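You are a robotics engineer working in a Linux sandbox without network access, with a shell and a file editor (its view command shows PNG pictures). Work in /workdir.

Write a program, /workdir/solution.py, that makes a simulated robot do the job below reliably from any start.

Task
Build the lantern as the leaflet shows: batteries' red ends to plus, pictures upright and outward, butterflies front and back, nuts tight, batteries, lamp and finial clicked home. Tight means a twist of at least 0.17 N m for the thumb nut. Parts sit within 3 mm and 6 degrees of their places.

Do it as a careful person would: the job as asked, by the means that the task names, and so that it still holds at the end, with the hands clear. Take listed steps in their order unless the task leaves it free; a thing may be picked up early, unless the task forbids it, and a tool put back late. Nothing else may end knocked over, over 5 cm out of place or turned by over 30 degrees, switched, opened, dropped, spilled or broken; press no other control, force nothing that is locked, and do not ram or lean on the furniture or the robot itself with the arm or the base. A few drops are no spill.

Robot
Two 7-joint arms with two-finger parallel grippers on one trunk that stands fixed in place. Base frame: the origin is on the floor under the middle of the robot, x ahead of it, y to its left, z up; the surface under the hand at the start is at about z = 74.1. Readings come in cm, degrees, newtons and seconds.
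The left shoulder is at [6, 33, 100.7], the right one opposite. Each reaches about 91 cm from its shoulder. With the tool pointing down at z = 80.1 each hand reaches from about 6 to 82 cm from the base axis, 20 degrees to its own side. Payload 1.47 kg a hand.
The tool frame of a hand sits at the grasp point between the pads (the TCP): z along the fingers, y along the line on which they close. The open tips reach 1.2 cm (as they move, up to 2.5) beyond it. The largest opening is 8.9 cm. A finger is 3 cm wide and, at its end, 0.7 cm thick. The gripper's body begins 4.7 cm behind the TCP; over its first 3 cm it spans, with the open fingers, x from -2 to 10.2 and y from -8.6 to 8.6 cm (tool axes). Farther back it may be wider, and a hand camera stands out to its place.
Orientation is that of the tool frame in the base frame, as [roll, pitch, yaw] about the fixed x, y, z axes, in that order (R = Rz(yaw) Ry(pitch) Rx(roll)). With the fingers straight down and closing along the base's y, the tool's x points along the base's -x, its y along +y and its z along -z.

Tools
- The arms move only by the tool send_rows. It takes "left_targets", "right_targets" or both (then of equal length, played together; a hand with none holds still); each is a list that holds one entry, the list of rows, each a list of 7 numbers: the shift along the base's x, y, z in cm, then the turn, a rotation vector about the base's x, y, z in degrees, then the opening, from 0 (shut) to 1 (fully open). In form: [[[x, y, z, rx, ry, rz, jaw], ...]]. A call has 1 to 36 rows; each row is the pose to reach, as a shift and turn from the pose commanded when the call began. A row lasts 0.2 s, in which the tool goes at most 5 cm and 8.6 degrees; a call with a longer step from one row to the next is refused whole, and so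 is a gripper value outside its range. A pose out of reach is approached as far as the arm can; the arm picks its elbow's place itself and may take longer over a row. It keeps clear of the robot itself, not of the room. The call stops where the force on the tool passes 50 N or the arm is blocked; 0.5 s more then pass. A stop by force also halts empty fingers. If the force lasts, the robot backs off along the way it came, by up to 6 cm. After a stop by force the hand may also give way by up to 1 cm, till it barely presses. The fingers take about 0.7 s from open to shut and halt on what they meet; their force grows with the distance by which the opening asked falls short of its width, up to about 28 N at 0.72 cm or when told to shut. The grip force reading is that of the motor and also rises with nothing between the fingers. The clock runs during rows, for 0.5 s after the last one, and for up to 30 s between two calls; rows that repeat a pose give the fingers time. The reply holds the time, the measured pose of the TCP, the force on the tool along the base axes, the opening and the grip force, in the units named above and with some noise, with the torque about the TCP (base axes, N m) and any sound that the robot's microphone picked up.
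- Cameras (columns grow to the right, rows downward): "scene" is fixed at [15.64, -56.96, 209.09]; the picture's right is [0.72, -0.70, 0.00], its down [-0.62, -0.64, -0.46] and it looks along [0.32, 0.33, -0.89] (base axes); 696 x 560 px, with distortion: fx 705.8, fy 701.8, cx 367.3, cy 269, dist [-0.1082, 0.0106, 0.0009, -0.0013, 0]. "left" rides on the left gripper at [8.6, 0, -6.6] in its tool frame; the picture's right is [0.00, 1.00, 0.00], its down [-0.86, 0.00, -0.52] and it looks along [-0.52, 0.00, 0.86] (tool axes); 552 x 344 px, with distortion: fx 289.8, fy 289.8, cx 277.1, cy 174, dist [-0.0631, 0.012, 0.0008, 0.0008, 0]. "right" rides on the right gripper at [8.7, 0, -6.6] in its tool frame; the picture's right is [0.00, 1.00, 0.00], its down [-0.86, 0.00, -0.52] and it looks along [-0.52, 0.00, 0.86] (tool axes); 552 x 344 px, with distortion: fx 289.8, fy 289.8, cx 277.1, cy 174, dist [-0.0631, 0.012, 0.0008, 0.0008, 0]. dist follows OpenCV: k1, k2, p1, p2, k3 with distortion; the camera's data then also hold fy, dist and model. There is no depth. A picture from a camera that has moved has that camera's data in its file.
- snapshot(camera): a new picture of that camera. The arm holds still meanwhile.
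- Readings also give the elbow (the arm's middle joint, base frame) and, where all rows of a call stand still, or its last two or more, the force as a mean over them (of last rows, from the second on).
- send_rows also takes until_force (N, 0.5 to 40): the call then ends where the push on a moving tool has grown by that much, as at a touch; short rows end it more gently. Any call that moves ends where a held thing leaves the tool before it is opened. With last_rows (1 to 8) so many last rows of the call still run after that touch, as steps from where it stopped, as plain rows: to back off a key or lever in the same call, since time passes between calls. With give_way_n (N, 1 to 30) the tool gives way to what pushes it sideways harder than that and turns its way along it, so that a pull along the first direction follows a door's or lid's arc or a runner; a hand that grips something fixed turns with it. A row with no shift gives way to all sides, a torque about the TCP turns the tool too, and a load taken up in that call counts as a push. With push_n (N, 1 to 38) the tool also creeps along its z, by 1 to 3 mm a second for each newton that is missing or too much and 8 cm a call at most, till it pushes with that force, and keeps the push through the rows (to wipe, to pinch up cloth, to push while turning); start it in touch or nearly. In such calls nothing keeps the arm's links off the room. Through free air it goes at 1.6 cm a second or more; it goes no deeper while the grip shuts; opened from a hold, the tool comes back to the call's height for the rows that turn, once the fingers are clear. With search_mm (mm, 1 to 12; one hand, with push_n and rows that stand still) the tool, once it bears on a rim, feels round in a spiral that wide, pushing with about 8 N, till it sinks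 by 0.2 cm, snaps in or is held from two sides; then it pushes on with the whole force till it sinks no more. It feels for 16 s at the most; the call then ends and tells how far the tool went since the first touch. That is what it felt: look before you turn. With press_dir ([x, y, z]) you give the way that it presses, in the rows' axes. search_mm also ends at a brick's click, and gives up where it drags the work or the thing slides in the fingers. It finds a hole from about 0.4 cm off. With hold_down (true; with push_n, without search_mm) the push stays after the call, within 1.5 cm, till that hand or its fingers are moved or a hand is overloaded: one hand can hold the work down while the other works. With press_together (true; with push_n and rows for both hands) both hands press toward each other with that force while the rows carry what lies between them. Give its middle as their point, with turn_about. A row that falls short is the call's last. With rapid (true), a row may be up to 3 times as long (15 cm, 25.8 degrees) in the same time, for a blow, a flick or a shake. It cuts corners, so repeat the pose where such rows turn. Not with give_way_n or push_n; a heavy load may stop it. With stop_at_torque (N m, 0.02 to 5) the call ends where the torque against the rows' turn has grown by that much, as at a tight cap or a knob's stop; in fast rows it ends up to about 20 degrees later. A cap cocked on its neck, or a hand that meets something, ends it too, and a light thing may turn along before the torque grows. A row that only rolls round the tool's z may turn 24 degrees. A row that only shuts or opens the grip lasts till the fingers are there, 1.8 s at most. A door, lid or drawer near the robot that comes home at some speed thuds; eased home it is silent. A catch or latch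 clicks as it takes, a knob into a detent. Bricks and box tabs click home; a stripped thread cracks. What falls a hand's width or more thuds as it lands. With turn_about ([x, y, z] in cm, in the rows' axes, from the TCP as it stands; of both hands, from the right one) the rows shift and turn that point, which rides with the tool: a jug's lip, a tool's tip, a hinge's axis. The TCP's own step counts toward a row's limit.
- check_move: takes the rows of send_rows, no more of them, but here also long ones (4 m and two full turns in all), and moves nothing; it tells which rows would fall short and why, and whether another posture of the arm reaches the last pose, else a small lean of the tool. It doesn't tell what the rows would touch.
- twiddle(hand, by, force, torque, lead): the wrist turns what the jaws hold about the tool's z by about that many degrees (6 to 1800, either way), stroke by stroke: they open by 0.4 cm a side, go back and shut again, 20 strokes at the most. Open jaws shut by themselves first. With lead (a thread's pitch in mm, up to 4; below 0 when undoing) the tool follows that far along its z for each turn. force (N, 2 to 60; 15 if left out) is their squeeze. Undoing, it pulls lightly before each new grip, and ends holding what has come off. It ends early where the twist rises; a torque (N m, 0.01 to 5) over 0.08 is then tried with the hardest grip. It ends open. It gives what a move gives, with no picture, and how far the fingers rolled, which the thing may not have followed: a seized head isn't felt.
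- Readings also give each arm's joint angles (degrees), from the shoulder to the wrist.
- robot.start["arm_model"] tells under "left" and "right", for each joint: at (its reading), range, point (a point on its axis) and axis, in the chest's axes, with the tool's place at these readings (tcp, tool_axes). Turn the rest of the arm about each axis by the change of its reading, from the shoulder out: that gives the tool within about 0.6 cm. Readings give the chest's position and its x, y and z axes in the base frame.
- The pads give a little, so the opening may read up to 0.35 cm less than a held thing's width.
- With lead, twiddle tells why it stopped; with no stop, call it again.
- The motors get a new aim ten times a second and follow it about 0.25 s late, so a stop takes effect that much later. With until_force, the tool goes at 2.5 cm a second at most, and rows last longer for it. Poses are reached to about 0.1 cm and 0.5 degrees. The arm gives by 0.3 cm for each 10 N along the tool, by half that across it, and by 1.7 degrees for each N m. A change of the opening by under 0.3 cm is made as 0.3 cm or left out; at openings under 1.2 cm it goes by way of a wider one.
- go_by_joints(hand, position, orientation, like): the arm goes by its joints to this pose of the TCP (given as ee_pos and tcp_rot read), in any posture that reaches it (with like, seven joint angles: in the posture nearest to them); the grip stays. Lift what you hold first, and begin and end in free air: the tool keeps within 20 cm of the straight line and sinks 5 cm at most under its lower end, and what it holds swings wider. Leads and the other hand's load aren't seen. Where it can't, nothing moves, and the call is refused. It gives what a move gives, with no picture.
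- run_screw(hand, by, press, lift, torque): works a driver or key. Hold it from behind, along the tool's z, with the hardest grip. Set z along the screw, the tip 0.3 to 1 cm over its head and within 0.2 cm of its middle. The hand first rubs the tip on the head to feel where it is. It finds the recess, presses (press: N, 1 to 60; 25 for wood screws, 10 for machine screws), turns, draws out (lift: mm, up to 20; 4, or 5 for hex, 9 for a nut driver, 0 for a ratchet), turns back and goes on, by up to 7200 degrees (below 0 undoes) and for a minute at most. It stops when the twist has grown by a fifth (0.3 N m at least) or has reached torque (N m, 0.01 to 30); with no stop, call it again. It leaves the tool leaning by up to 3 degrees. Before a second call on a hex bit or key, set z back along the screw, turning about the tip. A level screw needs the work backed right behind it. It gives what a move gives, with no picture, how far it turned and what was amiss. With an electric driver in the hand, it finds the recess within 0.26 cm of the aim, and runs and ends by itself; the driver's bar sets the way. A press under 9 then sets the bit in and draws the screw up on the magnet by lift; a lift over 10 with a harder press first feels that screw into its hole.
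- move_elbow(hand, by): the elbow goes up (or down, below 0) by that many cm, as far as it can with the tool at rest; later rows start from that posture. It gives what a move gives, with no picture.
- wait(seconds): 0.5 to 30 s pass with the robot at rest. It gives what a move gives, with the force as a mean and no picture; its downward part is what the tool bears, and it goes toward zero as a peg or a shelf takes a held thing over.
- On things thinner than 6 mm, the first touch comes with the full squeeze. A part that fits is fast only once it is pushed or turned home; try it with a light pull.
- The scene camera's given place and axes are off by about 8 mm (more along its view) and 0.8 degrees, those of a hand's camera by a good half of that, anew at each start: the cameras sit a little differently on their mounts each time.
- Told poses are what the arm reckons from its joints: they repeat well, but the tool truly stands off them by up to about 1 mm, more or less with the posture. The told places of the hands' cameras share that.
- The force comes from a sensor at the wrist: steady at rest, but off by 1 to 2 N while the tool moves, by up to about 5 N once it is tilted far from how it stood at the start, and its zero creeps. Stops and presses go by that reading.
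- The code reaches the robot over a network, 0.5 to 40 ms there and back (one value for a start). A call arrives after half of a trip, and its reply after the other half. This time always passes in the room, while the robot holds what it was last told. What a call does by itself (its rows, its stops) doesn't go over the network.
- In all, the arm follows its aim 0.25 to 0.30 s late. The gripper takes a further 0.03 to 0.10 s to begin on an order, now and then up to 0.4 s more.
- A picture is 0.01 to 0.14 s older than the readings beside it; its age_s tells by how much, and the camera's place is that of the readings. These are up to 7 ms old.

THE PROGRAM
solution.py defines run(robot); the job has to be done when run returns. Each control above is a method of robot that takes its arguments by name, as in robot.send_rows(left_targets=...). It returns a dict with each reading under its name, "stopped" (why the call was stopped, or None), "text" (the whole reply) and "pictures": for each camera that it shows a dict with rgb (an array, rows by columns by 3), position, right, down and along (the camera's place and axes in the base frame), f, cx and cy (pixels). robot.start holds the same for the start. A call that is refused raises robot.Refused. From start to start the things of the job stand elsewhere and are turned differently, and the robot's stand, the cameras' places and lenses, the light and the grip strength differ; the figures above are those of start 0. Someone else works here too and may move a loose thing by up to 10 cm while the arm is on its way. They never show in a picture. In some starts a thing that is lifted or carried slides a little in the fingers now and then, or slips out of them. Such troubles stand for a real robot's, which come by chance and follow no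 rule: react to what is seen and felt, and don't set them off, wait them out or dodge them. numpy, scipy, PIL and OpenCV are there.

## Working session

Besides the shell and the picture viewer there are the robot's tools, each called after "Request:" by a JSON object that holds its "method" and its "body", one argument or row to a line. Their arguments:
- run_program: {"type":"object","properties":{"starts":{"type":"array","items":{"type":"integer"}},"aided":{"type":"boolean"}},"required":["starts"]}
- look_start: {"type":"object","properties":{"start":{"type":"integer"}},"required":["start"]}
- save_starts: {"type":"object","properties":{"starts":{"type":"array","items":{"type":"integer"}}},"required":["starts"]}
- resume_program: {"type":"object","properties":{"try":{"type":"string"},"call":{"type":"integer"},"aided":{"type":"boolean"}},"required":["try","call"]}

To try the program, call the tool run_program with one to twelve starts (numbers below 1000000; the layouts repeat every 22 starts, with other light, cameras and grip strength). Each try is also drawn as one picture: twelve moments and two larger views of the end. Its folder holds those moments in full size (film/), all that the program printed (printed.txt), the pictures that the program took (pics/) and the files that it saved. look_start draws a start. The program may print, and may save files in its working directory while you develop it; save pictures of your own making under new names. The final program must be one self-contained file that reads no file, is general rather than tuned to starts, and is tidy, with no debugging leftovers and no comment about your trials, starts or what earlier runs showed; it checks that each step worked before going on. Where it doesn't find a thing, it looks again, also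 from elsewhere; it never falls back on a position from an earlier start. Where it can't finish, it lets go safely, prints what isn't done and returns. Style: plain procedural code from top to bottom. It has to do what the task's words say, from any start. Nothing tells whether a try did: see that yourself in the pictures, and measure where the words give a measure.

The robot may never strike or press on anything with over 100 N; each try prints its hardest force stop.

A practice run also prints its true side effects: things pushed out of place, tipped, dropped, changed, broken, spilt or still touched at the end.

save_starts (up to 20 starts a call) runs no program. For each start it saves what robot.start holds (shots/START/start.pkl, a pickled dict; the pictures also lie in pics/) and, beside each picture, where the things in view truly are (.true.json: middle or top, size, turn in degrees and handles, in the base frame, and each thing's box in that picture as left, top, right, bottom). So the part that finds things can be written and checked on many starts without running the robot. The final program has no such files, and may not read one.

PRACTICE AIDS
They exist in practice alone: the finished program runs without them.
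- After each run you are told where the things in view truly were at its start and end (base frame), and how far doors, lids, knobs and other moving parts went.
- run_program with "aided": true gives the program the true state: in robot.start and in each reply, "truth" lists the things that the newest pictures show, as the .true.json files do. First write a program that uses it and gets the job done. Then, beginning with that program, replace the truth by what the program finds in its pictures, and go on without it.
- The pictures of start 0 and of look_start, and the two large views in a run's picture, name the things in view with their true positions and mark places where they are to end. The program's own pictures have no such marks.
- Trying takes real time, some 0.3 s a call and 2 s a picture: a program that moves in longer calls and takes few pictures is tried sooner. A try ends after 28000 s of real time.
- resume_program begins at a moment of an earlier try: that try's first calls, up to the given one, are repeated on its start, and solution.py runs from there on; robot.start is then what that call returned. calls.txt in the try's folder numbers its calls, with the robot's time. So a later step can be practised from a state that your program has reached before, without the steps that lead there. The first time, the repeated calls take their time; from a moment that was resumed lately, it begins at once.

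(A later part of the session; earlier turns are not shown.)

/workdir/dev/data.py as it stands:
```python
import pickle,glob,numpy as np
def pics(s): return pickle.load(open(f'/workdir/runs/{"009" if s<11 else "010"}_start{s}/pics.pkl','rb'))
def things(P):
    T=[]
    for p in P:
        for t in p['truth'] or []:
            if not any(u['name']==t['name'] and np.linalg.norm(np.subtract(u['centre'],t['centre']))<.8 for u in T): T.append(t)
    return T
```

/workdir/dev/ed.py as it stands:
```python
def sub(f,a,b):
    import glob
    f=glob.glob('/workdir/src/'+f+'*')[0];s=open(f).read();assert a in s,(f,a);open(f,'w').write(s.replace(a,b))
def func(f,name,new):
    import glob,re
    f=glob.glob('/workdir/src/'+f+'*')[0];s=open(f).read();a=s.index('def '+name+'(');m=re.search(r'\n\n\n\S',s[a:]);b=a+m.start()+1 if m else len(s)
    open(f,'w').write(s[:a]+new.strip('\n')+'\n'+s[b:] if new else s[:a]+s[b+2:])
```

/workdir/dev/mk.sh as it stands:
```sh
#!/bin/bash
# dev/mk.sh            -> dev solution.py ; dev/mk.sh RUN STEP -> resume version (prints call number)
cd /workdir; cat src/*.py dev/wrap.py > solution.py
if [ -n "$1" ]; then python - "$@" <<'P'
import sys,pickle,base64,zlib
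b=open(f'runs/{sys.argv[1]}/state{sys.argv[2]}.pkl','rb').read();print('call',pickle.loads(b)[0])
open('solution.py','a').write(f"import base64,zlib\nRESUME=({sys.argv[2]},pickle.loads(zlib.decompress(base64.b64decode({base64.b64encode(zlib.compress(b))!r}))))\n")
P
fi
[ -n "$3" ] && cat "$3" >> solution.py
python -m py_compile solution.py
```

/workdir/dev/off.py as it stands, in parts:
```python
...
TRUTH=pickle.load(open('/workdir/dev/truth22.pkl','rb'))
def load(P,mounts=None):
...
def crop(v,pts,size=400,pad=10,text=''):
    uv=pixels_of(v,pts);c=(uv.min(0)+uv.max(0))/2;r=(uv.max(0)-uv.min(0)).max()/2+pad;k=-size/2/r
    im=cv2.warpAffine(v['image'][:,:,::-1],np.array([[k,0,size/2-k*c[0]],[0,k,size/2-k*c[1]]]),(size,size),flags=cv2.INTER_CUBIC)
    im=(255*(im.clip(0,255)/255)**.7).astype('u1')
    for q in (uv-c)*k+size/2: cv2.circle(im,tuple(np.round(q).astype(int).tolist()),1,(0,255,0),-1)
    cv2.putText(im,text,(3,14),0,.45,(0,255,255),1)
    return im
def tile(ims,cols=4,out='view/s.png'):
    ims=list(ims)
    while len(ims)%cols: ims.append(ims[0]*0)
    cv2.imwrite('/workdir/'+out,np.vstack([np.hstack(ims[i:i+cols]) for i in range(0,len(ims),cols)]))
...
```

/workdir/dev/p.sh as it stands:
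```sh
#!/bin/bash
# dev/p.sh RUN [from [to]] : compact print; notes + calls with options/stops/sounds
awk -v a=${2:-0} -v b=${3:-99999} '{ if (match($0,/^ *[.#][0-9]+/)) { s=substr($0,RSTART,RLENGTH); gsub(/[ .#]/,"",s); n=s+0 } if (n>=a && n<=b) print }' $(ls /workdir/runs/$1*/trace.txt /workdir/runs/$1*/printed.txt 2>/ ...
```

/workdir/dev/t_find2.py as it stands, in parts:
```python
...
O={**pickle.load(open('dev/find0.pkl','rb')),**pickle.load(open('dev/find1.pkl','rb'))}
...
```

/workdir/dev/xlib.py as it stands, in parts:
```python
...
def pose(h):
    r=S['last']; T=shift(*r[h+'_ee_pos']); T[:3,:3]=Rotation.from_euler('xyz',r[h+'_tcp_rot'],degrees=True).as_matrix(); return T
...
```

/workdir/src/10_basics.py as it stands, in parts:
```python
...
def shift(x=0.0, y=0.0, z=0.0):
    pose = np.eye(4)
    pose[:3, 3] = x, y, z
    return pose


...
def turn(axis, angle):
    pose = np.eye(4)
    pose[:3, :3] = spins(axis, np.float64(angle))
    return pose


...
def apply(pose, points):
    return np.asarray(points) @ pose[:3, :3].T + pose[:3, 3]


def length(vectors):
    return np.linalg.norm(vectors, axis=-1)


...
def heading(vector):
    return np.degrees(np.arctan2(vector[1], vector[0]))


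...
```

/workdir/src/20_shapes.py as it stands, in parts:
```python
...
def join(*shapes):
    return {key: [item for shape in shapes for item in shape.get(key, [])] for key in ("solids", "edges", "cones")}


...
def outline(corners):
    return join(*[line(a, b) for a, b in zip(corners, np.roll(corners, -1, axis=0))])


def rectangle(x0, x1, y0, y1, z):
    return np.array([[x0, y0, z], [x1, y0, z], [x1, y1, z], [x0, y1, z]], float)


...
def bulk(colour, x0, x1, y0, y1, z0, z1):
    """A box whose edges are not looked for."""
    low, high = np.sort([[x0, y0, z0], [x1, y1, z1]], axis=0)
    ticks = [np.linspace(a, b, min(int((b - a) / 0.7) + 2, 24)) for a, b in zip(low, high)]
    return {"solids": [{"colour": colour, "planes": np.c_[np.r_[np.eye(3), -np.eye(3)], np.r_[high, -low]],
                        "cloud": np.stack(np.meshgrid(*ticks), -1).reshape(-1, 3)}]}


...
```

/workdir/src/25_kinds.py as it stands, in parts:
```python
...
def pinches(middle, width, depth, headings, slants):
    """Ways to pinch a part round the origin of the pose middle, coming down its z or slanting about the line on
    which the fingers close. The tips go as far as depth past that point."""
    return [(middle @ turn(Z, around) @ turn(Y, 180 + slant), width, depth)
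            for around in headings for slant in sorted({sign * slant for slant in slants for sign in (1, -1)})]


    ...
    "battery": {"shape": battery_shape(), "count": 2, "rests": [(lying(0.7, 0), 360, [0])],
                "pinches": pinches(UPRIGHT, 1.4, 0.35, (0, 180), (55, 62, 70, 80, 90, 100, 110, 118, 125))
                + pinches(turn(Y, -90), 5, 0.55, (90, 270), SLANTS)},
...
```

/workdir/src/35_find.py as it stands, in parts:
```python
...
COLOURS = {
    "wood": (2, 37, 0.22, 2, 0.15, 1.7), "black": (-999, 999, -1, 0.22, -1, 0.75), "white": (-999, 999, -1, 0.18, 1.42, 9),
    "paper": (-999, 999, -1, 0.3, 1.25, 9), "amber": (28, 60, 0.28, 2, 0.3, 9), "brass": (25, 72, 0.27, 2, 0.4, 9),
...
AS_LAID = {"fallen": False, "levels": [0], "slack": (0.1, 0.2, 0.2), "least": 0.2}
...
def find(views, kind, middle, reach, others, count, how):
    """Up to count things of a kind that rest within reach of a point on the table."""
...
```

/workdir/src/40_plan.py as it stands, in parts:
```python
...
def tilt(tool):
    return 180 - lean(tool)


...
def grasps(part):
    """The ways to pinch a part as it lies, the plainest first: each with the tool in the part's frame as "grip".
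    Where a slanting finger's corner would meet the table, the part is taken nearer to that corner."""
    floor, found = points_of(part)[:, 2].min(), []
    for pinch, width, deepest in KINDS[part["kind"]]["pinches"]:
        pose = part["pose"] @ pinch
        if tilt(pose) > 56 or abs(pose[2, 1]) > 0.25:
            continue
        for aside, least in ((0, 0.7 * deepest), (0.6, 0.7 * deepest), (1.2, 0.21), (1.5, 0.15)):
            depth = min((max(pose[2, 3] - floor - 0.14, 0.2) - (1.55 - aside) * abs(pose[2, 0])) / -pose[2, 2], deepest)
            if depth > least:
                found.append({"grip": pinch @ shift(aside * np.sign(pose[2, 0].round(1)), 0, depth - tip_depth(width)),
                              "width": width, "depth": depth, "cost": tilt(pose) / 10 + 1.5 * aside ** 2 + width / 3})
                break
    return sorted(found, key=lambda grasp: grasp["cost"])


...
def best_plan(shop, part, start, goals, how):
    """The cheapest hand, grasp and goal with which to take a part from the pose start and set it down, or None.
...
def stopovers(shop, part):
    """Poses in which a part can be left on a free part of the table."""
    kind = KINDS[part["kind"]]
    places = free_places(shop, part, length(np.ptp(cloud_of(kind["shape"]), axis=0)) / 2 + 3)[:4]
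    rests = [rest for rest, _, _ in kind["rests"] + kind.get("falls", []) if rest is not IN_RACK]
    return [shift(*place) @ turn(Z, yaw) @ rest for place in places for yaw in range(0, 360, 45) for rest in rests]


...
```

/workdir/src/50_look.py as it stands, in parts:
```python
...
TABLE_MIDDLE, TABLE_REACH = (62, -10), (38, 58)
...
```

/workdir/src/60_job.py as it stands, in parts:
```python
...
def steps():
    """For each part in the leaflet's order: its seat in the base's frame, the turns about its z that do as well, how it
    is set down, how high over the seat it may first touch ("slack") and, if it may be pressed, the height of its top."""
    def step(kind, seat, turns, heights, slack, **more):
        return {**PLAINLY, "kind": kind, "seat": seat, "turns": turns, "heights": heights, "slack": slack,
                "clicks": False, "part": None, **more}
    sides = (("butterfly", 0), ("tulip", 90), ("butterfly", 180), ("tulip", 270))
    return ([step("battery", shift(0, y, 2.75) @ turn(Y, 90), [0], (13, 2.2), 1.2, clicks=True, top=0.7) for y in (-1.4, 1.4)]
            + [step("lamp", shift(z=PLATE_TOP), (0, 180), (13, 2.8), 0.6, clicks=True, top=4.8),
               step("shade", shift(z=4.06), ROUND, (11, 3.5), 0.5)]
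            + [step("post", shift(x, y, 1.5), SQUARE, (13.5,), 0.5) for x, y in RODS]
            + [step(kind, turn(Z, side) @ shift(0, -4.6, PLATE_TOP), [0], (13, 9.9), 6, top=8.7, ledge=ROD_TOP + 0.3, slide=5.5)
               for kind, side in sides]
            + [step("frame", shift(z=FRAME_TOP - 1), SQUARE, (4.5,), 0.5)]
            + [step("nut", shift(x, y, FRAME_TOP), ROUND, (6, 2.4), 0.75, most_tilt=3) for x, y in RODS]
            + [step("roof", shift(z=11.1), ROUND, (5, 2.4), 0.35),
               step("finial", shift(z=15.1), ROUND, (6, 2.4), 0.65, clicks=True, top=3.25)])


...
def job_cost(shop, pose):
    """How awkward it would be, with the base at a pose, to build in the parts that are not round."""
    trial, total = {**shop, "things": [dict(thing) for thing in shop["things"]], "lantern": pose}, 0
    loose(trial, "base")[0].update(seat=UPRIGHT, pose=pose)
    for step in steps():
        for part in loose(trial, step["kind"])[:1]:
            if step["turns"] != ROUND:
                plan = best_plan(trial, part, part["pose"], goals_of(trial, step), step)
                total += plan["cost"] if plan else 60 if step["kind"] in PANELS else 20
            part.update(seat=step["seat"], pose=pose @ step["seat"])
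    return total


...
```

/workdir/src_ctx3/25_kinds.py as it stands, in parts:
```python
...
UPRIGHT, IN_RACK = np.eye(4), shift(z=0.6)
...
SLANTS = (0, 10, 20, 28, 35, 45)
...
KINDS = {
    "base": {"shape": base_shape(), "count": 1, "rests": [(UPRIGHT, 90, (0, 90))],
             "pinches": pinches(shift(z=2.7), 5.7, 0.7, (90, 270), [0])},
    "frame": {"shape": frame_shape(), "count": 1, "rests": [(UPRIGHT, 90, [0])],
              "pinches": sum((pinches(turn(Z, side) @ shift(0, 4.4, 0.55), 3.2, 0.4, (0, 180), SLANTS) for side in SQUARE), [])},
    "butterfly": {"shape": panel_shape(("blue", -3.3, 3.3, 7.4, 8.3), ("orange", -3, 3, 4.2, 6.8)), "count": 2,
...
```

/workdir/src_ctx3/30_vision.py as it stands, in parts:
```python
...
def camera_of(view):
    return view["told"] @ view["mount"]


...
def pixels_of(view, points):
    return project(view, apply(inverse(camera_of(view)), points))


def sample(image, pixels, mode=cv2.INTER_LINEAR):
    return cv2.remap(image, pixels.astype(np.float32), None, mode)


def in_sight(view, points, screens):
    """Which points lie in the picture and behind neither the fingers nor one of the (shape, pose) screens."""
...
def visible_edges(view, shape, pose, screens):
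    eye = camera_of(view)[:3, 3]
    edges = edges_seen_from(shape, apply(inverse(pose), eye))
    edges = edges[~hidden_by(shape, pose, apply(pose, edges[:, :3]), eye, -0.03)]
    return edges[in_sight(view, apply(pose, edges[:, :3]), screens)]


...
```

```bash
cd /workdir; python - <<'E'
exec(open('/workdir/dev/ed.py').read())
sub('25','''"pinches": pinches(UPRIGHT, 1.4, 0.35, (0, 180), (55, 62, 70, 80, 90, 100, 110, 118, 125))''','''"pinches": pinches(UPRIGHT, 1.4, 0.35, (0, 180, -8, 8, 172, 188), [90 + way * slant for slant in SLANTS for way in (-1, 1)])''')
sub('40','''            depth = min((max(pose[2, 3] - floor - 0.14, 0.2) - (1.55 - aside) * abs(pose[2, 0])) / -pose[2, 2], deepest)
''','''            depth = min((room - (1.55 - aside) * abs(pose[2, 0])) / -pose[2, 2], deepest)
''')
sub('40','''        for aside, least in''','''        room = max(pose[2, 3] - floor - max(0.14, (width / 2 + 1.6) * abs(pose[2, 1])), 0.2)
        for aside, least in''')
sub('40','''"cost": tilt(pose) / 10 + 1.5 * aside ** 2 + width / 3}''','''
                              "cost": tilt(pose) / 10 + 15 * abs(pose[2, 1]) + 1.5 * aside ** 2 + width / 3}''')
sub('40','"depth": depth, \n','"depth": depth,\n')
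sub('60','''@ turn(Y, 90), [0], (13, 2.2), 1.2, clicks=True, top=0.7) for y in (-1.4, 1.4)]''','''@ turn(Y, 90), (0, -8, 8), (13, 2.2), 1.2, clicks=True, top=0.7)
             for y in (-1.4, 1.4)]''')
sub('60','''                total += plan["cost"] if plan else 60 if step["kind"] in PANELS else 20
''','''                if not plan and step["kind"] not in PANELS:
                    plan = best_plan(trial, part, part["pose"], [(part["pose"], 10)], PLAINLY)
                total += plan["cost"] if plan else 80
''')
E
cat dev/t_find.py; cat dev/t_find2.py
```

```text
exec(open('/workdir/dev/off.py').read())
OUT={};LEAST_SUPPORT=0
for s in range(int(sys.argv[1]),22,2):
    t0=time.process_time();A,M=load(data.pics(s));V=[v for v in A if v['tag']=='survey'];W={h:[v for v in V if v['hand']==h] for h in HANDS}
    for h in HANDS: calibrate(W[h]);calibrate(W[h])
    b=find(V,'base',[[55,0,74]],(25,45),[],1,.6)[0];T=b['pose'];W={h:[v for v in A if v['hand']==h] for h in HANDS}
    Ts=[calibrate(W[h],calibrate(W[h],T)) for h in HANDS];T,q=fit_pose(A,KINDS['base']['shape'],Ts[0],[.2,.2,.2,0,0,1]);b['pose']=plus_side(A,T);z=T[2,3]
    th=[b];OUT[s,'base']=[b]
    for k in list(KINDS)[1:]:
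        n=KINDS[k]['count']
        if k=='rack':
            p=[t['pose'] for t in th[2:]];F=[examined(V,k,shift(*np.mean(p,0)[:2,3],z)@turn(Z,heading(np.mean(p,0)[:,0])),th)]
        else: F=find(V,k,[[62,-10,z]],(34,56),th,n+1)
        th+=F[:n];OUT[s,k]=F
    OUT[s,'t']=time.process_time()-t0;OUT[s,'M']=M
pickle.dump(OUT,open(f'dev/find{sys.argv[1]}.pkl','wb'))
exec(open('/workdir/dev/off.py').read())
O={**pickle.load(open('dev/find0.pkl','rb')),**pickle.load(open('dev/find1.pkl','rb'))}
for k in KINDS:
    n=KINDS[k]['count'];good=[];bad=[0];miss=[]
    for s in range(22):
        K=O[s,k];good+=[r['quality'] for r in K[:n]];bad+=[r['quality'] for r in K[n:]]
        if len(K)<n: miss.append((s,'none'))
        for r in K[:n]:
            cl=points_of(r);m=(cl.min(0)+cl.max(0))/2;c=[(length(m-t['centre']),t['yaw']) for t in TRUTH[s] if k in t['name']]
            if k in('nut','finial'):
                if lean(r['pose'])>20: miss.append((s,round(lean(r['pose']))))
            elif c:
                e,yaw=min(c);dy=abs(wrapped(heading(r['pose'][:3,2 if k=='battery' else 0])-yaw,dict(lamp=180,post=90,frame=90,shade=1,roof=1).get(k,360)))
                if e>.3 or dy>4: miss.append((s,round(float(e),2),round(dy)))
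    print(f'{k:9}',np.percentile(good,[0,10,50]),np.percentile(bad,[50,90,100]),miss)
print(np.mean([O[s,'t'] for s in range(22)]))
```

```bash
cd /workdir && python - <<'E'
s=open('dev/t_find.py').read()
s=s.replace("find(V,'base',[[55,0,74]],(25,45),[],1,.6)","find(V,'base',np.r_[TABLE_MIDDLE,74.1],TABLE_REACH,[],1,{**AS_LAID,'slack':(.6,.2,.2)})").replace("find(V,k,[[62,-10,z]],(34,56),th,n+1)","find(V,k,np.r_[TABLE_MIDDLE,z],TABLE_REACH,th,n+(k!='leaflet'),{**AS_LAID,'least':0})")
open('dev/t_find.py','w').write(s)
s=open('dev/t_find2.py').read().replace("for k in KINDS:","for k in [k for k in KINDS if KINDS[k]['count']]:")+"print([(s,*O[s,'leaflet'][0]['pose'][:2,3].round().tolist(),round(heading(O[s,'leaflet'][0]['pose'][:3,1])),round(float(O[s,'leaflet'][0]['quality']),2)) for s in range(22) if O[s,'leaflet']])\n"
open('dev/t_find2.py','w').write(s)
E
(timeout 570 python dev/t_find.py 0 & timeout 570 python dev/t_find.py 1; wait) 2>&1 | tail -5; python dev/t_find2.py 2>&1 | cut -c1-900 | head -20
```

```text
base      [0.28 0.35 0.41] [0. 0. 0.] []
frame     [0.58 0.66 0.78] [0.09 0.14 0.22] [(1, 0.37, 0)]
butterfly [0.22 0.27 0.33] [0.06 0.12 0.13] [(1, 0.29, 4), (5, 0.32, 2), (6, 0.5, 1), (6, 0.44, 2), (10, 0.59, 0), (11, 0.31, 1), (17, 0.36, 0)]
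tulip     [0.25 0.29 0.35] [0.07 0.15 0.22] [(1, 0.31, 0), (6, 0.4, 0), (6, 0.71, 0), (8, 0.32, 0), (9, 0.34, 0), (11, 0.31, 0), (16, 0.5, 1), (17, 0.35, 1)]
rack      [0.14 0.25 0.45] [0. 0. 0.] []
leaflet   [0.67 0.72 0.82] [0. 0. 0.] []
roof      [0.51 0.54 0.61] [0.04 0.05 0.05] [(16, 0.59, 0)]
lamp      [0.34 0.5  0.57] [0.19 0.37 0.51] [(13, 44.98, 65)]
shade     [0.57 0.64 0.7 ] [0.23 0.31 0.37] []
post      [0.46 0.51 0.6 ] [0.22 0.27 0.32] []
battery   [0.36 0.44 0.54] [0. 0. 0.] [(12, 0.55, 0), (16, 0.32, 1)]
finial    [0.23 0.36 0.51] [0.07 0.11 0.13] [(2, 84), (3, 85), (5, 84), (16, 84)]
nut       [0.56 0.62 0.72] [0.2  0.23 0.25] []
16.935051225727275
[(0, 83.0, -26.0, 3, 0.81), (1, 89.0, -10.0, 9, 0.8), (2, 89.0, -17.0, 8, 0.83), (3, 85.0, -7.0, 7, 0.89), (4, 80.0, -15.0, -6, 0.8), (5, 81.0, -24.0, -3, 0.74), (6, 81.0, -31.0, -12, 0.72), (7, 91.0, -5.0, 12, 0.88), (8, 82.0, -23.0, -9, 0.88), (9, 76.0, -27.0, -2, 0.81), (10, 91.0, 0.0, 16, 0.85), (11, 83.0, -16.0, -3, 0.86), (12, 86.0, -40.0, -10, 0.93), (13, 87.0, -20.0, 6, 0.82), (14, 83.0, -15.0, 0, 0.7), (15, 81.0, -15.0, -3, 0.84), (16, 82.0, -26.0, 2, 0.67), (17, 81.0, -21.0, -7, 0.84), (18, 80.0, -15.0, 1, 0.75), (19, 81.0, -19.0, -7, 0.92), (20, 84.0, -22.0, -6, 0.78), (21, 83.0, -16.0, -1, 0.87)]
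```

```bash
cd /workdir && cat > dev/t.py <<'E'
exec(open('/workdir/dev/off.py').read())
O={**pickle.load(open('dev/find0.pkl','rb')),**pickle.load(open('dev/find1.pkl','rb'))}
ims=[]
for s in range(22):
    K=O[s,'lamp']
    if (len(K)>1 and K[1]['quality']>.3) or K[0]['quality']<.4:
        print(s,[(t['pose'][:2,3].round().tolist(),round(float(t['quality']),2)) for t in K],[t['centre'] for t in TRUTH[s] if 'lamp' in t['name']])
        V=load([p for p in data.pics(s) if p['tag']=='survey'],O[s,'M'])[0]
        for t in K:
            v=max(V,key=lambda v:len(visible_edges(v,KINDS['lamp']['shape'],t['pose'],[]))/length(camera_of(v)[:3,3]-t['pose'][:3,3]))
            ims.append(crop(v,apply(t['pose'],visible_edges(v,KINDS['lamp']['shape'],t['pose'],[])[::3,:3]),220,25,f"{s} {t['quality']:.2f}"))
tile(ims[:8])
E
python dev/t.py | head
```

```text
11 [([38.0, -9.0], 0.6), ([85.0, -34.0], 0.32)] [[38.1, -8.7, 76.4]]
13 [([89.0, -2.0], 0.34), ([95.0, -1.0], 0.3)] [[44.2, 4.9, 76.7]]
16 [([41.0, -6.0], 0.6), ([86.0, -7.0], 0.51)] [[41.2, -5.8, 75.4]]
17 [([45.0, -31.0], 0.56), ([89.0, -3.0], 0.36)] [[44.8, -30.7, 76.8]]
18 [([40.0, -19.0], 0.56), ([93.0, 3.0], 0.37)] [[40.0, -19.5, 76.5]]
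20 [([54.0, -32.0], 0.69), ([97.0, -5.0], 0.43)] [[54.3, -31.7, 76.3]]
```

View /workdir/view/s.png

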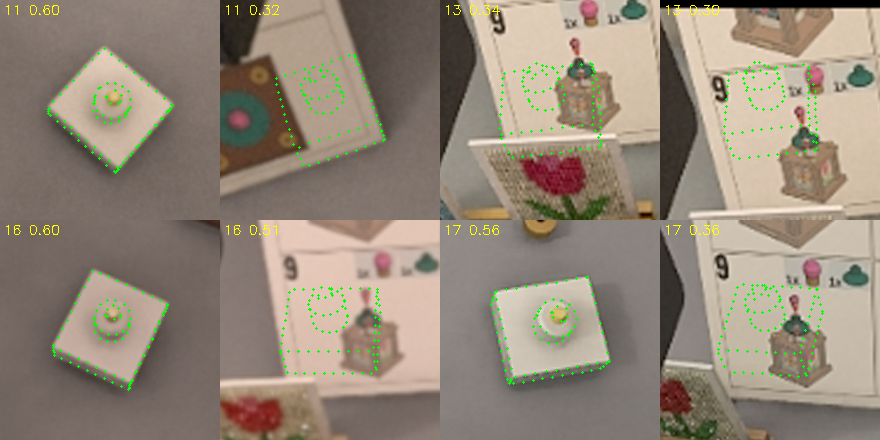

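```bash
cd /workdir && python - <<'E'
exec(open('/workdir/dev/ed.py').read())
func('20','leaflet_shape','''
def leaflet_shape():
    """The sheet with its white margins. The room behind it counts as taken, so that no part is seen in its print."""
    margins = [bulk("paper", x0, x1, 0, 0.1, 0, z1) for x0, x1, z1 in ((-21, 21, 1.5), (-21, -19.5, 9), (19.5, 21, 9))]
    sheet = bulk(None, -21, 21, 0.1, 0.2, 0, 29.7)
    sheet["solids"][0]["planes"] = bulk(None, -21, 21, 0.1, 15, 0, 29.7)["solids"][0]["planes"]
    return join(*margins, sheet, outline(apply(turn(X, 90), rectangle(-21, 21, 0, 29.7, 0))))
''')
E
(timeout 570 python dev/t_find.py 0 & timeout 570 python dev/t_find.py 1; wait) 2>&1 | tail -5; python dev/t_find2.py 2>&1 | cut -c1-100 | head -13; cat > dev/t.py <<'E'
exec(open('/workdir/dev/off.py').read())
O={**pickle.load(open('dev/find0.pkl','rb')),**pickle.load(open('dev/find1.pkl','rb'))}
out=[]
for s in range(22):
    t=O[s,'lamp'][0];V=load([p for p in data.pics(s) if p['tag']=='survey'],O[s,'M'])[0];pts=apply(t['pose'],[[2,2,2.26],[-2,2,2.26],[2,-2,2.26],[-2,-2,2.26]])
    c=np.concatenate([sample(v['image']/v['table'],pixels_of(v,pts)[None])[0][in_sight(v,pts,[])] for v in V]);out.append(f"{s}:{np.median(c.max(1)):.2f}/{np.median(np.ptp(c,axis=1)/c.max(1)):.2f}")
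print(*out)
E
python dev/t.py | head
```

```text
base      [0.28 0.35 0.41] [0. 0. 0.] []
frame     [0.58 0.66 0.78] [0.09 0.14 0.22] [(1, 0.37, 0)]
butterfly [0.22 0.27 0.33] [0.06 0.12 0.13] [(1, 0.29, 4), (5, 0.32, 2), (6, 0.5, 1), (6, 0.44, 2), 
tulip     [0.25 0.29 0.35] [0.07 0.15 0.22] [(1, 0.31, 0), (6, 0.4, 0), (6, 0.71, 0), (8, 0.32, 0), 
rack      [0.14 0.25 0.45] [0. 0. 0.] []
leaflet   [0.67 0.72 0.82] [0. 0. 0.] []
roof      [0.51 0.54 0.61] [0.04 0.05 0.05] [(16, 0.59, 0)]
lamp      [0.47 0.52 0.57] [0.04 0.18 0.21] []
shade     [0.57 0.64 0.7 ] [0.23 0.31 0.34] []
post      [0.46 0.51 0.6 ] [0.22 0.23 0.27] []
battery   [0.36 0.44 0.54] [0. 0. 0.] [(12, 0.55, 0), (16, 0.32, 1)]
finial    [0.23 0.36 0.51] [0.07 0.11 0.13] [(2, 84), (3, 85), (5, 84), (16, 84)]
nut       [0.56 0.62 0.72] [0.2  0.23 0.25] []
0:1.99/0.04 1:1.67/0.03 2:2.08/0.02 3:2.03/0.02 4:1.86/0.03 5:1.92/0.02 6:2.27/0.07 7:1.83/0.03 8:1.84/0.03 9:1.64/0.06 10:1.87/0.08 11:2.03/0.04 12:1.79/0.02 13:1.53/0.05 14:1.59/0.07 15:2.11/0.04 16:1.86/0.02 17:1.95/0.05 18:1.67/0.05 19:1.68/0.08 20:2.36/0.10 21:1.57/0.04
```

```bash
cd /workdir && sed -i 's/\[\[2,2,2.26\],\[-2,2,2.26\],\[2,-2,2.26\],\[-2,-2,2.26\]\]/7*circle(12)/; s/{np.median(c.max(1)):.2f}\/{np.median(np.ptp(c,axis=1)\/c.max(1)):.2f}/{np.percentile(c.max(1),70):.2f}/' dev/t.py && python dev/t.py | head -3;  (timeout 500 python dev/t_plan.py 'range(0,22,2)' > /tmp/a0 2>&1 & timeout 500 python dev/t_plan.py 'range(1,22,2)' > /tmp/a1 2>&1; wait); sort -n /tmp/a0 /tmp/a1 | head -30 | cut -c1-150
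```

```text
0:1.09 1:1.11 2:1.07 3:1.07 4:1.21 5:1.07 6:1.16 7:1.06 8:1.29 9:1.04 10:1.07 11:1.07 12:1.05 13:1.11 14:1.04 15:1.12 16:1.05 17:1.14 18:1.00 19:1.17 20:1.10 21:1.17
0 [ 40. -11.]82 6s ba(ba28)R0/5 tuR8/7 buR19/9 tuR10/7 18s
1 [44. -6.]0 7s baL0/13 tuL20/8 frR20/8 roR10/4 13s
2 [40.  6.]90 7s buL19/9 tuL9/7 buL19/9 tuL28/10 roR10/4 fi(fi6)R56/13 29s
3 [40. -4.]90 7s buL10/8 tuL19/8 fiL30/14 15s
4 [34. -2.]0 7s baR8/8 buL10/8 tuL19/8 12s
5 [ 53. -11.]66 7s ba(sh1)R8/9 poL10/4 tuR10/7 buL11/8 tuR9/7 nu(nu10)L0/4 fi(fi29)L0/3 106s
6 [32. 10.]90 6s buR9/8 tuL20/8 buL29/10 tuR20/8 12s
7 [55.  3.]48 7s baL8/9 buL9/8 tuL9/7 frR28/9 nu(nu28)R0/4 77s
8 [36. -2.]0 8s ba(ba29)R0/5 poL10/4 tuL19/8 buL28/10 tuR9/7 19s
9 [43. 29.]26 8s shR10/4 buL10/8 tuL10/7 nu(nu0)L0/4 nu(nu0)L0/4 nu(nu0)L0/4 roR10/4 fiR10/4 157s
10 [42.  0.]0 11s ba(ba10)L0/5 buL12/8 buL10/7 tuL19/8 frR35/10 nu(nu10)R0/4 81s
11 [36.  8.]90 9s ba(po0)(ba0)L0/5 buL10/8 buL19/9 tuL19/8 34s
12 [ 49. -26.]59 10s ba(ba0)R0/5 poL10/4 buR10/8 tuR28/9 buR46/14 tuR28/9 21s
13 [38. 22.]0 9s baL0/9 buR9/8 tuL9/7 buL20/9 tuR21/8 nu(nu0)L0/4 roR10/4 83s
14 [53. -3.]14 7s buL9/8 tuR29/9 13s
16 [32. 12.]90 9s ba(ba22)R0/5 buL10/8 tuR11/7 fiR49/13 22s
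18 [50.  1.]84 10s ba(ba10)L0/5 tuL10/7 nu(nu10)L0/4 87s
20 [55. -9.]9 6s poL10/4 buR9/8 buL10/8 tuR20/8 12s
```

```bash
cd /workdir && python - <<'E'
exec(open('/workdir/dev/ed.py').read())
sub('40','''    rests = [rest for rest, _, _ in kind["rests"] + kind.get("falls", []) if rest is not IN_RACK]
    return [shift(*place) @ turn(Z, yaw) @ rest for place in places for yaw in range(0, 360, 45) for rest in rests]''','''    poses = [turn(Z, yaw) @ rest for rest, period, twists in kind["rests"] + kind.get("falls", []) if rest is not IN_RACK
             for yaw in (range(0, 360, 45) if period or len(twists) > 1 else [0])]
    return [shift(*place) @ pose for place in places for pose in poses]''')
sub('35','0.18, 1.42, 9','0.18, 1.36, 9')
E
dev/mk.sh; (timeout 500 python dev/t_plan.py '[15,19,9]' > /tmp/a0 2>&1 & timeout 500 python dev/t_plan.py '[17,21]' > /tmp/a1 2>&1; wait); sort -n /tmp/a0 /tmp/a1 | head -30 | cut -c1-150
```

```text
9 [43. 29.]26 8s shR10/4 buL10/8 tuL10/7 nu(nu0)L0/4 nu(nu0)L0/4 nu(nu0)L0/4 roR10/4 fiR10/4 36s
15 [34.  0.]90 8s baL8/12 buL9/8 buL10/8 tuL19/8 15s
17 [38. 14.]90 6s buL9/8 tuL9/7 buL21/9 tuL20/8 14s
19 [53. -4.]2 6s buL10/8 buL11/8 tuR34/10 12s
21 [40. 16.]0 7s tuL11/8 buL20/9 13s
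```

Request:
{"method": "run_program", "body": {
  "starts": [2,5,8,9,12,14],
  "aided": true
}}

```text
start 2: the program ran to its end; ended at 901 s after 519 calls; force stops 19, the hardest at 87 N; side effects: lantern frame is still touched; lantern nut is still touched; picture: runs/018_start2/film.png
truly, at the start (base frame, cm): lantern base middle [65.7, -3.4, 80.7], turned -83.0 degrees; amber shade middle [54.0, -40.0, 76.9], turned 99.0 degrees; grooved post middle [59.1, 16.2, 78.9], turned -114.0 degrees; grooved post middle [66.3, 13.1, 78.9], turned -86.0 degrees; grooved post middle [67.0, 19.4, 78.9], turned -69.0 degrees; grooved post middle [63.0, 27.2, 78.9], turned -81.0 degrees; butterfly panel middle [74.9, 2.3, 79.3], turned -82.0 degrees; tulip panel middle [73.4, 12.8, 79.3], turned -82.0 degrees; butterfly panel middle [79.9, 13.7, 79.3], turned -82.0 degrees; tulip panel middle [81.4, 3.2, 79.3], turned -82.0 degrees; top frame middle [76.5, -19.4, 74.8], turned -78.0 degrees; lantern roof middle [79.1, -40.3, 76.9], turned -168.0 degrees; battery middle [70.8, 30.1, 75.0], turned 98.0 degrees; battery middle [49.9, -10.0, 75.0], turned -76.0 degrees; lamp unit middle [51.3, -21.9, 76.7], turned -154.0 degrees; thumb nut middle [63.5, -18.8, 75.0], turned -162.0 degrees
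truly, at the end (base frame, cm): lantern base middle [62.4, -38.1, 80.7], turned 164.0 degrees; amber shade middle [62.4, -38.2, 81.0], turned 14.0 degrees; grooved post middle [68.1, -35.0, 80.3], turned -16.0 degrees; grooved post middle [59.2, -32.4, 80.3], turned -106.0 degrees; grooved post middle [65.5, -43.8, 80.3], turned -106.0 degrees; grooved post middle [56.7, -41.3, 80.3], turned 164.0 degrees; butterfly panel middle [63.6, -33.7, 80.5], turned 164.0 degrees; tulip panel middle [57.9, -36.9, 80.5], turned -106.0 degrees; butterfly panel middle [61.1, -42.7, 80.5], turned -16.0 degrees; tulip panel middle [66.9, -39.5, 80.5], turned 74.0 degrees; top frame middle [62.5, -38.1, 85.4], turned 74.0 degrees; lantern roof middle [79.1, -40.3, 76.9], turned -168.0 degrees; lamp unit middle [62.4, -38.1, 78.5], turned -16.0 degrees; thumb nut middle [68.1, -35.0, 86.6], turned -92.0 degrees; thumb nut middle [69.0, -43.7, 75.0], turned 42.0 degrees; thumb nut middle [59.2, -32.4, 86.7], turned 74.0 degrees
Trying again, as the lantern is out of sight.
Trying again, as the lantern is out of sight.
Trying again, as the nut did not get tight.
Trying again, as the hand was stopped on its way down.
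Trying again, as the hand was stopped on its way across.
Trying again, as the hand was stopped on its way across.
Trying again, as the hand was stopped on its way across.
Trying again, as the hand was stopped on its way across.
Trying again, as the hand was stopped on its way across.
Trying again, as the hand was stopped on its way across.
Trying again, as the hand was stopped on its way across.
Trying again, as the hand was stopped on its way across.
Giving up, as the hand was stopped on its way across. Not built in: nut, nut, nut, roof, finial.
Trying again, as the hand was stopped on its way across.
Trying again, as the hand was stopped on its way across.
Trying again, as the hand was stopped on its way across.
Trying again, as the hand was stopped on its way across.
Trying again, as the hand was stopped on its way across.
Trying again, as the hand was stopped on its way across.
Trying again, as the hand was stopped on its way across.
Trying again, as the hand was stopped on its way across.
Trying again, as the hand was stopped on its way across.
Trying again, as the hand was stopped on its way across.
The hands could not be parked, as the hand was stopped on its way across.

start 5: the program ran to its end; ended at 1430 s after 827 calls; force stops 0; side effects: none; picture: runs/018_start5/film.png
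truly, at the start (base frame, cm): lantern base middle [53.5, -10.9, 80.2], turned -24.0 degrees; amber shade middle [70.8, -13.4, 76.4], turned -153.0 degrees; grooved post middle [50.3, 9.2, 78.4], turned -131.0 degrees; grooved post middle [61.6, 13.2, 78.4], turned -118.0 degrees; grooved post middle [68.3, 19.9, 78.4], turned -101.0 degrees; grooved post middle [69.8, 24.2, 78.4], turned -103.0 degrees; butterfly panel middle [67.3, -2.5, 78.7], turned -90.0 degrees; tulip panel middle [67.3, 8.1, 78.7], turned -90.0 degrees; butterfly panel middle [73.9, 8.1, 78.7], turned -90.0 degrees; tulip panel middle [73.9, -2.5, 78.7], turned -90.0 degrees; top frame middle [71.5, -27.5, 74.3], turned -86.0 degrees; lantern roof middle [64.4, -49.8, 76.3], turned -171.0 degrees; battery middle [76.8, -12.1, 74.5], turned 106.0 degrees; battery middle [37.9, -12.8, 74.5], turned 66.0 degrees; lamp unit middle [46.5, -45.8, 76.2], turned -21.0 degrees; thumb nut middle [56.1, -23.0, 74.5], turned -15.0 degrees
truly, at the end (base frame, cm): lantern base middle [52.5, -9.7, 80.2], turned -38.0 degrees; grooved post middle [46.1, -10.4, 79.8], turned 52.0 degrees; grooved post middle [53.3, -16.2, 79.8], turned -128.0 degrees; grooved post middle [59.0, -8.9, 79.8], turned 53.0 degrees; grooved post middle [51.8, -3.2, 79.8], turned -38.0 degrees; butterfly panel middle [49.7, -13.3, 79.9], turned -39.0 degrees; butterfly panel middle [55.4, -6.0, 79.9], turned 142.0 degrees; tulip panel middle [48.9, -6.8, 79.9], turned -128.0 degrees; top frame middle [52.6, -9.6, 84.9], turned 52.0 degrees; lantern roof middle [52.6, -9.6, 87.3], turned 152.0 degrees; thumb nut middle [51.7, -3.2, 86.1], turned -38.0 degrees; thumb nut middle [46.1, -10.5, 86.1], turned 116.0 degrees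; thumb nut middle [53.3, -16.1, 86.1], turned 3.0 degrees; thumb nut middle [59.0, -8.9, 86.1], turned -123.0 degrees; crystal finial middle [62.7, -24.8, 75.0], turned 113.0 degrees; resin pen middle [60.9, 38.2, 75.7], turned -93.0 degrees
Trying again, as the hand was stopped on its way across.
Trying again, as the lantern is out of sight.
Trying again, as the post did not go in.
Trying again, as the hand was stopped on its way across.
Giving up, as the finial was not found. Not built in: finial.

start 8: the program ran to its end; ended at 528 s after 359 calls; force stops 0; side effects: none; picture: runs/018_start8/film.png
truly, at the start (base frame, cm): lantern base middle [38.8, -25.2, 80.2], turned 172.0 degrees; amber shade middle [49.6, -37.9, 76.4], turned 110.0 degrees; grooved post middle [74.3, 17.9, 78.4], turned -104.0 degrees; grooved post middle [73.6, 10.5, 78.4], turned -89.0 degrees; grooved post middle [68.9, 22.7, 78.4], turned -72.0 degrees; grooved post middle [72.5, 27.1, 78.4], turned -100.0 degrees; butterfly panel middle [68.5, -7.5, 78.7], turned -122.0 degrees; tulip panel middle [74.2, 1.4, 78.7], turned -122.0 degrees; butterfly panel middle [79.7, -2.1, 78.7], turned -122.0 degrees; tulip panel middle [74.1, -11.0, 78.7], turned -122.0 degrees; top frame middle [72.5, -24.7, 74.3], turned 169.0 degrees; lantern roof middle [71.0, -44.6, 76.3], turned 106.0 degrees; battery middle [62.2, 26.3, 74.5], turned -52.0 degrees; battery middle [87.0, 22.4, 74.5], turned 135.0 degrees; lamp unit middle [51.1, 0.0, 76.2], turned -168.0 degrees; thumb nut middle [59.3, -14.5, 74.5], turned -85.0 degrees
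truly, at the end (base frame, cm): lantern base middle [38.1, -7.9, 80.2], turned 180.0 degrees; amber shade middle [38.1, -7.8, 80.5], turned -18.0 degrees; grooved post middle [33.5, -3.3, 79.8], turned -91.0 degrees; grooved post middle [42.7, -3.3, 79.8], turned 90.0 degrees; grooved post middle [68.9, 22.7, 78.4], turned -72.0 degrees; grooved post middle [33.5, -12.5, 79.8], turned 0.0 degrees; top frame middle [72.5, -24.7, 74.3], turned 169.0 degrees; lantern roof middle [71.0, -44.6, 76.3], turned 106.0 degrees; lamp unit middle [38.1, -7.9, 78.0], turned 0.0 degrees; thumb nut middle [59.3, -14.5, 74.5], turned -85.0 degrees; thumb nut middle [62.8, -22.5, 74.5], turned -103.0 degrees; thumb nut middle [49.9, -23.7, 74.5], turned -108.0 degrees; thumb nut middle [52.3, -33.2, 74.5], turned -84.0 degrees; crystal finial middle [65.3, -35.0, 75.4], turned -83.0 degrees; resin pen middle [68.6, 41.3, 75.7], turned -98.0 degrees
Trying again, as the base slipped out.
Trying again, as the arm could not swing across.
Trying again, as the battery slipped out.
Trying again, as the post was not seen in its place.
Trying again, as the arm could not swing across.
Trying again, as the arm could not swing across.
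Trying again, as the arm could not swing across.
Trying again, as the arm could not swing across.
Trying again, as the arm could not swing across.
Trying again, as the arm could not swing across.
Trying again, as the arm could not swing across.
Trying again, as the arm could not swing across.
Trying again, as the arm could not swing across.
Giving up, as the arm could not swing across. Not built in: post, butterfly, tulip, butterfly, tulip, frame, nut, nut, nut, nut, roof, finial.

start 9: the program ran to its end; ended at 746 s after 516 calls; force stops 0; side effects: none; picture: runs/018_start9/film.png
truly, at the start (base frame, cm): lantern base middle [43.4, 29.2, 79.4], turned 26.0 degrees; amber shade middle [70.0, -10.9, 75.6], turned -48.0 degrees; grooved post middle [64.1, 13.7, 77.6], turned -83.0 degrees; grooved post middle [57.0, 27.2, 77.6], turned -88.0 degrees; grooved post middle [60.8, 21.6, 77.6], turned -107.0 degrees; grooved post middle [61.3, 31.2, 77.6], turned -86.0 degrees; butterfly panel middle [68.7, 8.1, 78.0], turned -105.0 degrees; tulip panel middle [71.4, 18.3, 78.0], turned -105.0 degrees; butterfly panel middle [77.8, 16.7, 78.0], turned -105.0 degrees; tulip panel middle [75.1, 6.4, 78.0], turned -105.0 degrees; top frame middle [42.5, 2.2, 73.5], turned -163.0 degrees; lantern roof middle [64.5, -20.7, 75.5], turned -58.0 degrees; battery middle [63.1, -5.2, 73.7], turned -122.0 degrees; battery middle [42.5, 14.2, 73.7], turned -14.0 degrees; lamp unit middle [36.9, -12.4, 75.4], turned -170.0 degrees; thumb nut middle [55.0, -14.0, 73.7], turned -92.0 degrees
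truly, at the end (base frame, cm): lantern base middle [36.2, 15.1, 79.4], turned 84.0 degrees; amber shade middle [36.2, 15.0, 79.7], turned 31.0 degrees; grooved post middle [32.2, 20.1, 79.0], turned -6.0 degrees; grooved post middle [40.4, 9.9, 79.0], turned -6.0 degrees; grooved post middle [41.4, 19.2, 79.0], turned -96.0 degrees; grooved post middle [31.2, 10.9, 79.0], turned -7.0 degrees; butterfly panel middle [41.0, 14.6, 79.2], turned 84.0 degrees; tulip panel middle [36.8, 19.7, 79.2], turned 174.0 degrees; butterfly panel middle [31.7, 15.6, 79.2], turned -96.0 degrees; tulip panel middle [35.8, 10.4, 79.2], turned -6.0 degrees; top frame middle [36.3, 15.0, 84.1], turned -96.0 degrees; lantern roof middle [64.5, -20.7, 75.5], turned -58.0 degrees; lamp unit middle [36.2, 15.1, 77.2], turned 84.0 degrees; thumb nut middle [40.3, 10.0, 85.8], turned -114.0 degrees; thumb nut middle [63.3, -29.3, 73.7], turned -162.0 degrees; thumb nut middle [64.0, -39.1, 73.7], turned -97.0 degrees
Trying again, as the nut did not get tight.
Trying again, as the hand was stopped on its way up.
Trying again, as the lantern is not where it was.
Trying again, as the lantern is not where it was.
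Trying again, as the nut has moved.
Trying again, as the nut was not seen in the fingers.
Trying again, as the nut was not seen in its place.
Trying again, as the nut was not seen in the fingers.
Trying again, as the nut was not seen in its place.
Trying again, as the lantern is not where it was.
Giving up, as the lantern is not where it was. Not built in: nut, nut, nut, nut, roof, finial.

start 12: the program ran to its end; ended at 658 s after 322 calls; force stops 0; side effects: none; picture: runs/018_start12/film.png
truly, at the start (base frame, cm): lantern base middle [48.5, -26.1, 79.8], turned 59.0 degrees; amber shade middle [61.2, -46.2, 76.0], turned -32.0 degrees; grooved post middle [68.0, 1.7, 78.0], turned -87.0 degrees; grooved post middle [57.3, 6.0, 78.0], turned -84.0 degrees; grooved post middle [62.4, 4.6, 78.0], turned -109.0 degrees; grooved post middle [69.5, 15.2, 78.0], turned -124.0 degrees; butterfly panel middle [77.7, -13.4, 78.3], turned -100.0 degrees; tulip panel middle [79.6, -2.9, 78.3], turned -100.0 degrees; butterfly panel middle [86.1, -4.1, 78.3], turned -100.0 degrees; tulip panel middle [84.2, -14.5, 78.3], turned -100.0 degrees; top frame middle [77.5, -35.6, 73.9], turned -112.0 degrees; lantern roof middle [71.9, -48.5, 75.9], turned 86.0 degrees; battery middle [71.3, -23.4, 74.1], turned 4.0 degrees; battery middle [71.8, -16.6, 74.1], turned 120.0 degrees; lamp unit middle [60.0, -55.8, 75.8], turned -150.0 degrees; thumb nut middle [60.7, -30.7, 74.1], turned -71.0 degrees
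truly, at the end (base frame, cm): lantern base middle [48.8, -26.1, 79.8], turned 59.0 degrees; amber shade middle [48.8, -26.1, 80.1], turned -117.0 degrees; grooved post middle [47.3, -19.8, 79.4], turned 60.0 degrees; grooved post middle [50.4, -32.4, 79.4], turned 59.0 degrees; grooved post middle [55.2, -24.6, 79.4], turned 58.0 degrees; grooved post middle [42.5, -27.7, 79.4], turned 149.0 degrees; butterfly panel middle [78.0, -36.2, 74.6], turned 56.0 degrees; tulip panel middle [51.3, -22.2, 79.5], turned 149.0 degrees; butterfly panel middle [52.8, -28.6, 79.5], turned 59.0 degrees; tulip panel middle [84.1, -14.5, 78.3], turned -100.0 degrees; top frame middle [77.5, -35.6, 73.9], turned -112.0 degrees; lantern roof middle [71.9, -48.5, 75.9], turned 86.0 degrees; lamp unit middle [48.8, -26.1, 77.6], turned -121.0 degrees; thumb nut middle [60.7, -30.7, 74.1], turned -71.0 degrees; thumb nut middle [59.9, -39.2, 74.1], turned -77.0 degrees; thumb nut middle [46.4, -40.0, 74.1], turned -72.0 degrees
Trying again, as the hand was stopped on its way across.
Trying again, as the butterfly cannot be reached.
Trying again, as the butterfly cannot be reached.
Trying again, as the butterfly cannot be reached.
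Trying again, as the butterfly cannot be reached.
Trying again, as the butterfly cannot be reached.
Trying again, as the butterfly cannot be reached.
Trying again, as the butterfly cannot be reached.
Trying again, as the butterfly cannot be reached.
Trying again, as the butterfly cannot be reached.
Trying again, as the butterfly cannot be reached.
Giving up, as the butterfly cannot be reached. Not built in: butterfly, tulip, frame, nut, nut, nut, nut, roof, finial.

start 14: the program ran to its end; ended at 1017 s after 628 calls; force stops 0; side effects: none; picture: runs/018_start14/film.png
truly, at the start (base frame, cm): lantern base middle [52.7, -3.2, 79.5], turned 104.0 degrees; amber shade middle [63.3, -38.6, 75.7], turned 136.0 degrees; grooved post middle [53.6, 20.6, 77.7], turned -79.0 degrees; grooved post middle [51.8, 28.4, 77.7], turned -119.0 degrees; grooved post middle [64.4, 26.2, 77.7], turned -56.0 degrees; grooved post middle [60.1, 29.6, 77.7], turned -81.0 degrees; butterfly panel middle [71.3, 5.3, 78.0], turned -76.0 degrees; tulip panel middle [68.7, 15.5, 78.0], turned -76.0 degrees; butterfly panel middle [75.1, 17.2, 78.0], turned -76.0 degrees; tulip panel middle [77.7, 6.9, 78.0], turned -76.0 degrees; top frame middle [69.6, -12.9, 73.6], turned -100.0 degrees; lantern roof middle [76.1, -41.3, 75.6], turned 108.0 degrees; battery middle [49.8, -17.5, 73.8], turned 35.0 degrees; battery middle [62.7, 35.6, 73.8], turned -116.0 degrees; lamp unit middle [36.1, -21.7, 75.5], turned -135.0 degrees; thumb nut middle [66.6, -24.8, 73.8], turned -88.0 degrees
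truly, at the end (base frame, cm): lantern base middle [52.2, -3.0, 79.5], turned 95.0 degrees; amber shade middle [52.2, -2.9, 79.8], turned -117.0 degrees; grooved post middle [57.2, -7.2, 79.1], turned -175.0 degrees; grooved post middle [56.4, 2.1, 79.1], turned -85.0 degrees; grooved post middle [48.0, -7.9, 79.1], turned 5.0 degrees; grooved post middle [47.2, 1.2, 79.1], turned -175.0 degrees; butterfly panel middle [56.9, -2.5, 79.2], turned 95.0 degrees; tulip panel middle [51.7, 1.7, 79.2], turned -174.0 degrees; butterfly panel middle [47.5, -3.3, 79.2], turned -85.0 degrees; top frame middle [52.2, -2.9, 84.2], turned -175.0 degrees; lantern roof middle [52.3, -2.8, 86.6], turned -156.0 degrees; lamp unit middle [52.2, -3.0, 77.3], turned -85.0 degrees; thumb nut middle [48.0, -8.0, 85.4], turned -21.0 degrees; thumb nut middle [57.2, -7.2, 85.4], turned 104.0 degrees; thumb nut middle [56.4, 2.0, 85.4], turned 94.0 degrees; thumb nut middle [47.2, 1.2, 85.4], turned -128.0 degrees
Trying again, as the lantern is out of sight.
Trying again, as the hand was stopped on its way up.
Trying again, as the nut does not sit in its place.
Trying again, as the nut does not sit in its place.
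The lantern is built.
```

```bash
cd /workdir; for s in 14 2 9; do echo == $s; PAT="stop_at|TROUBLE|touch nut|in nut|search_mm" W=230 dev/p.sh 018_start$s/ | sed -E "s/send [lr] //; s/stopped in row ([0-9]+).*torque grew.*/TQ row \1/; s/'stop_at_torque'/sat/; s/ o 2.2.//" | awk '/touch nut/{n++} n>=1' | head -13; done 2>&1 | head -45
```

```text
== 14
== 2
== 9
```

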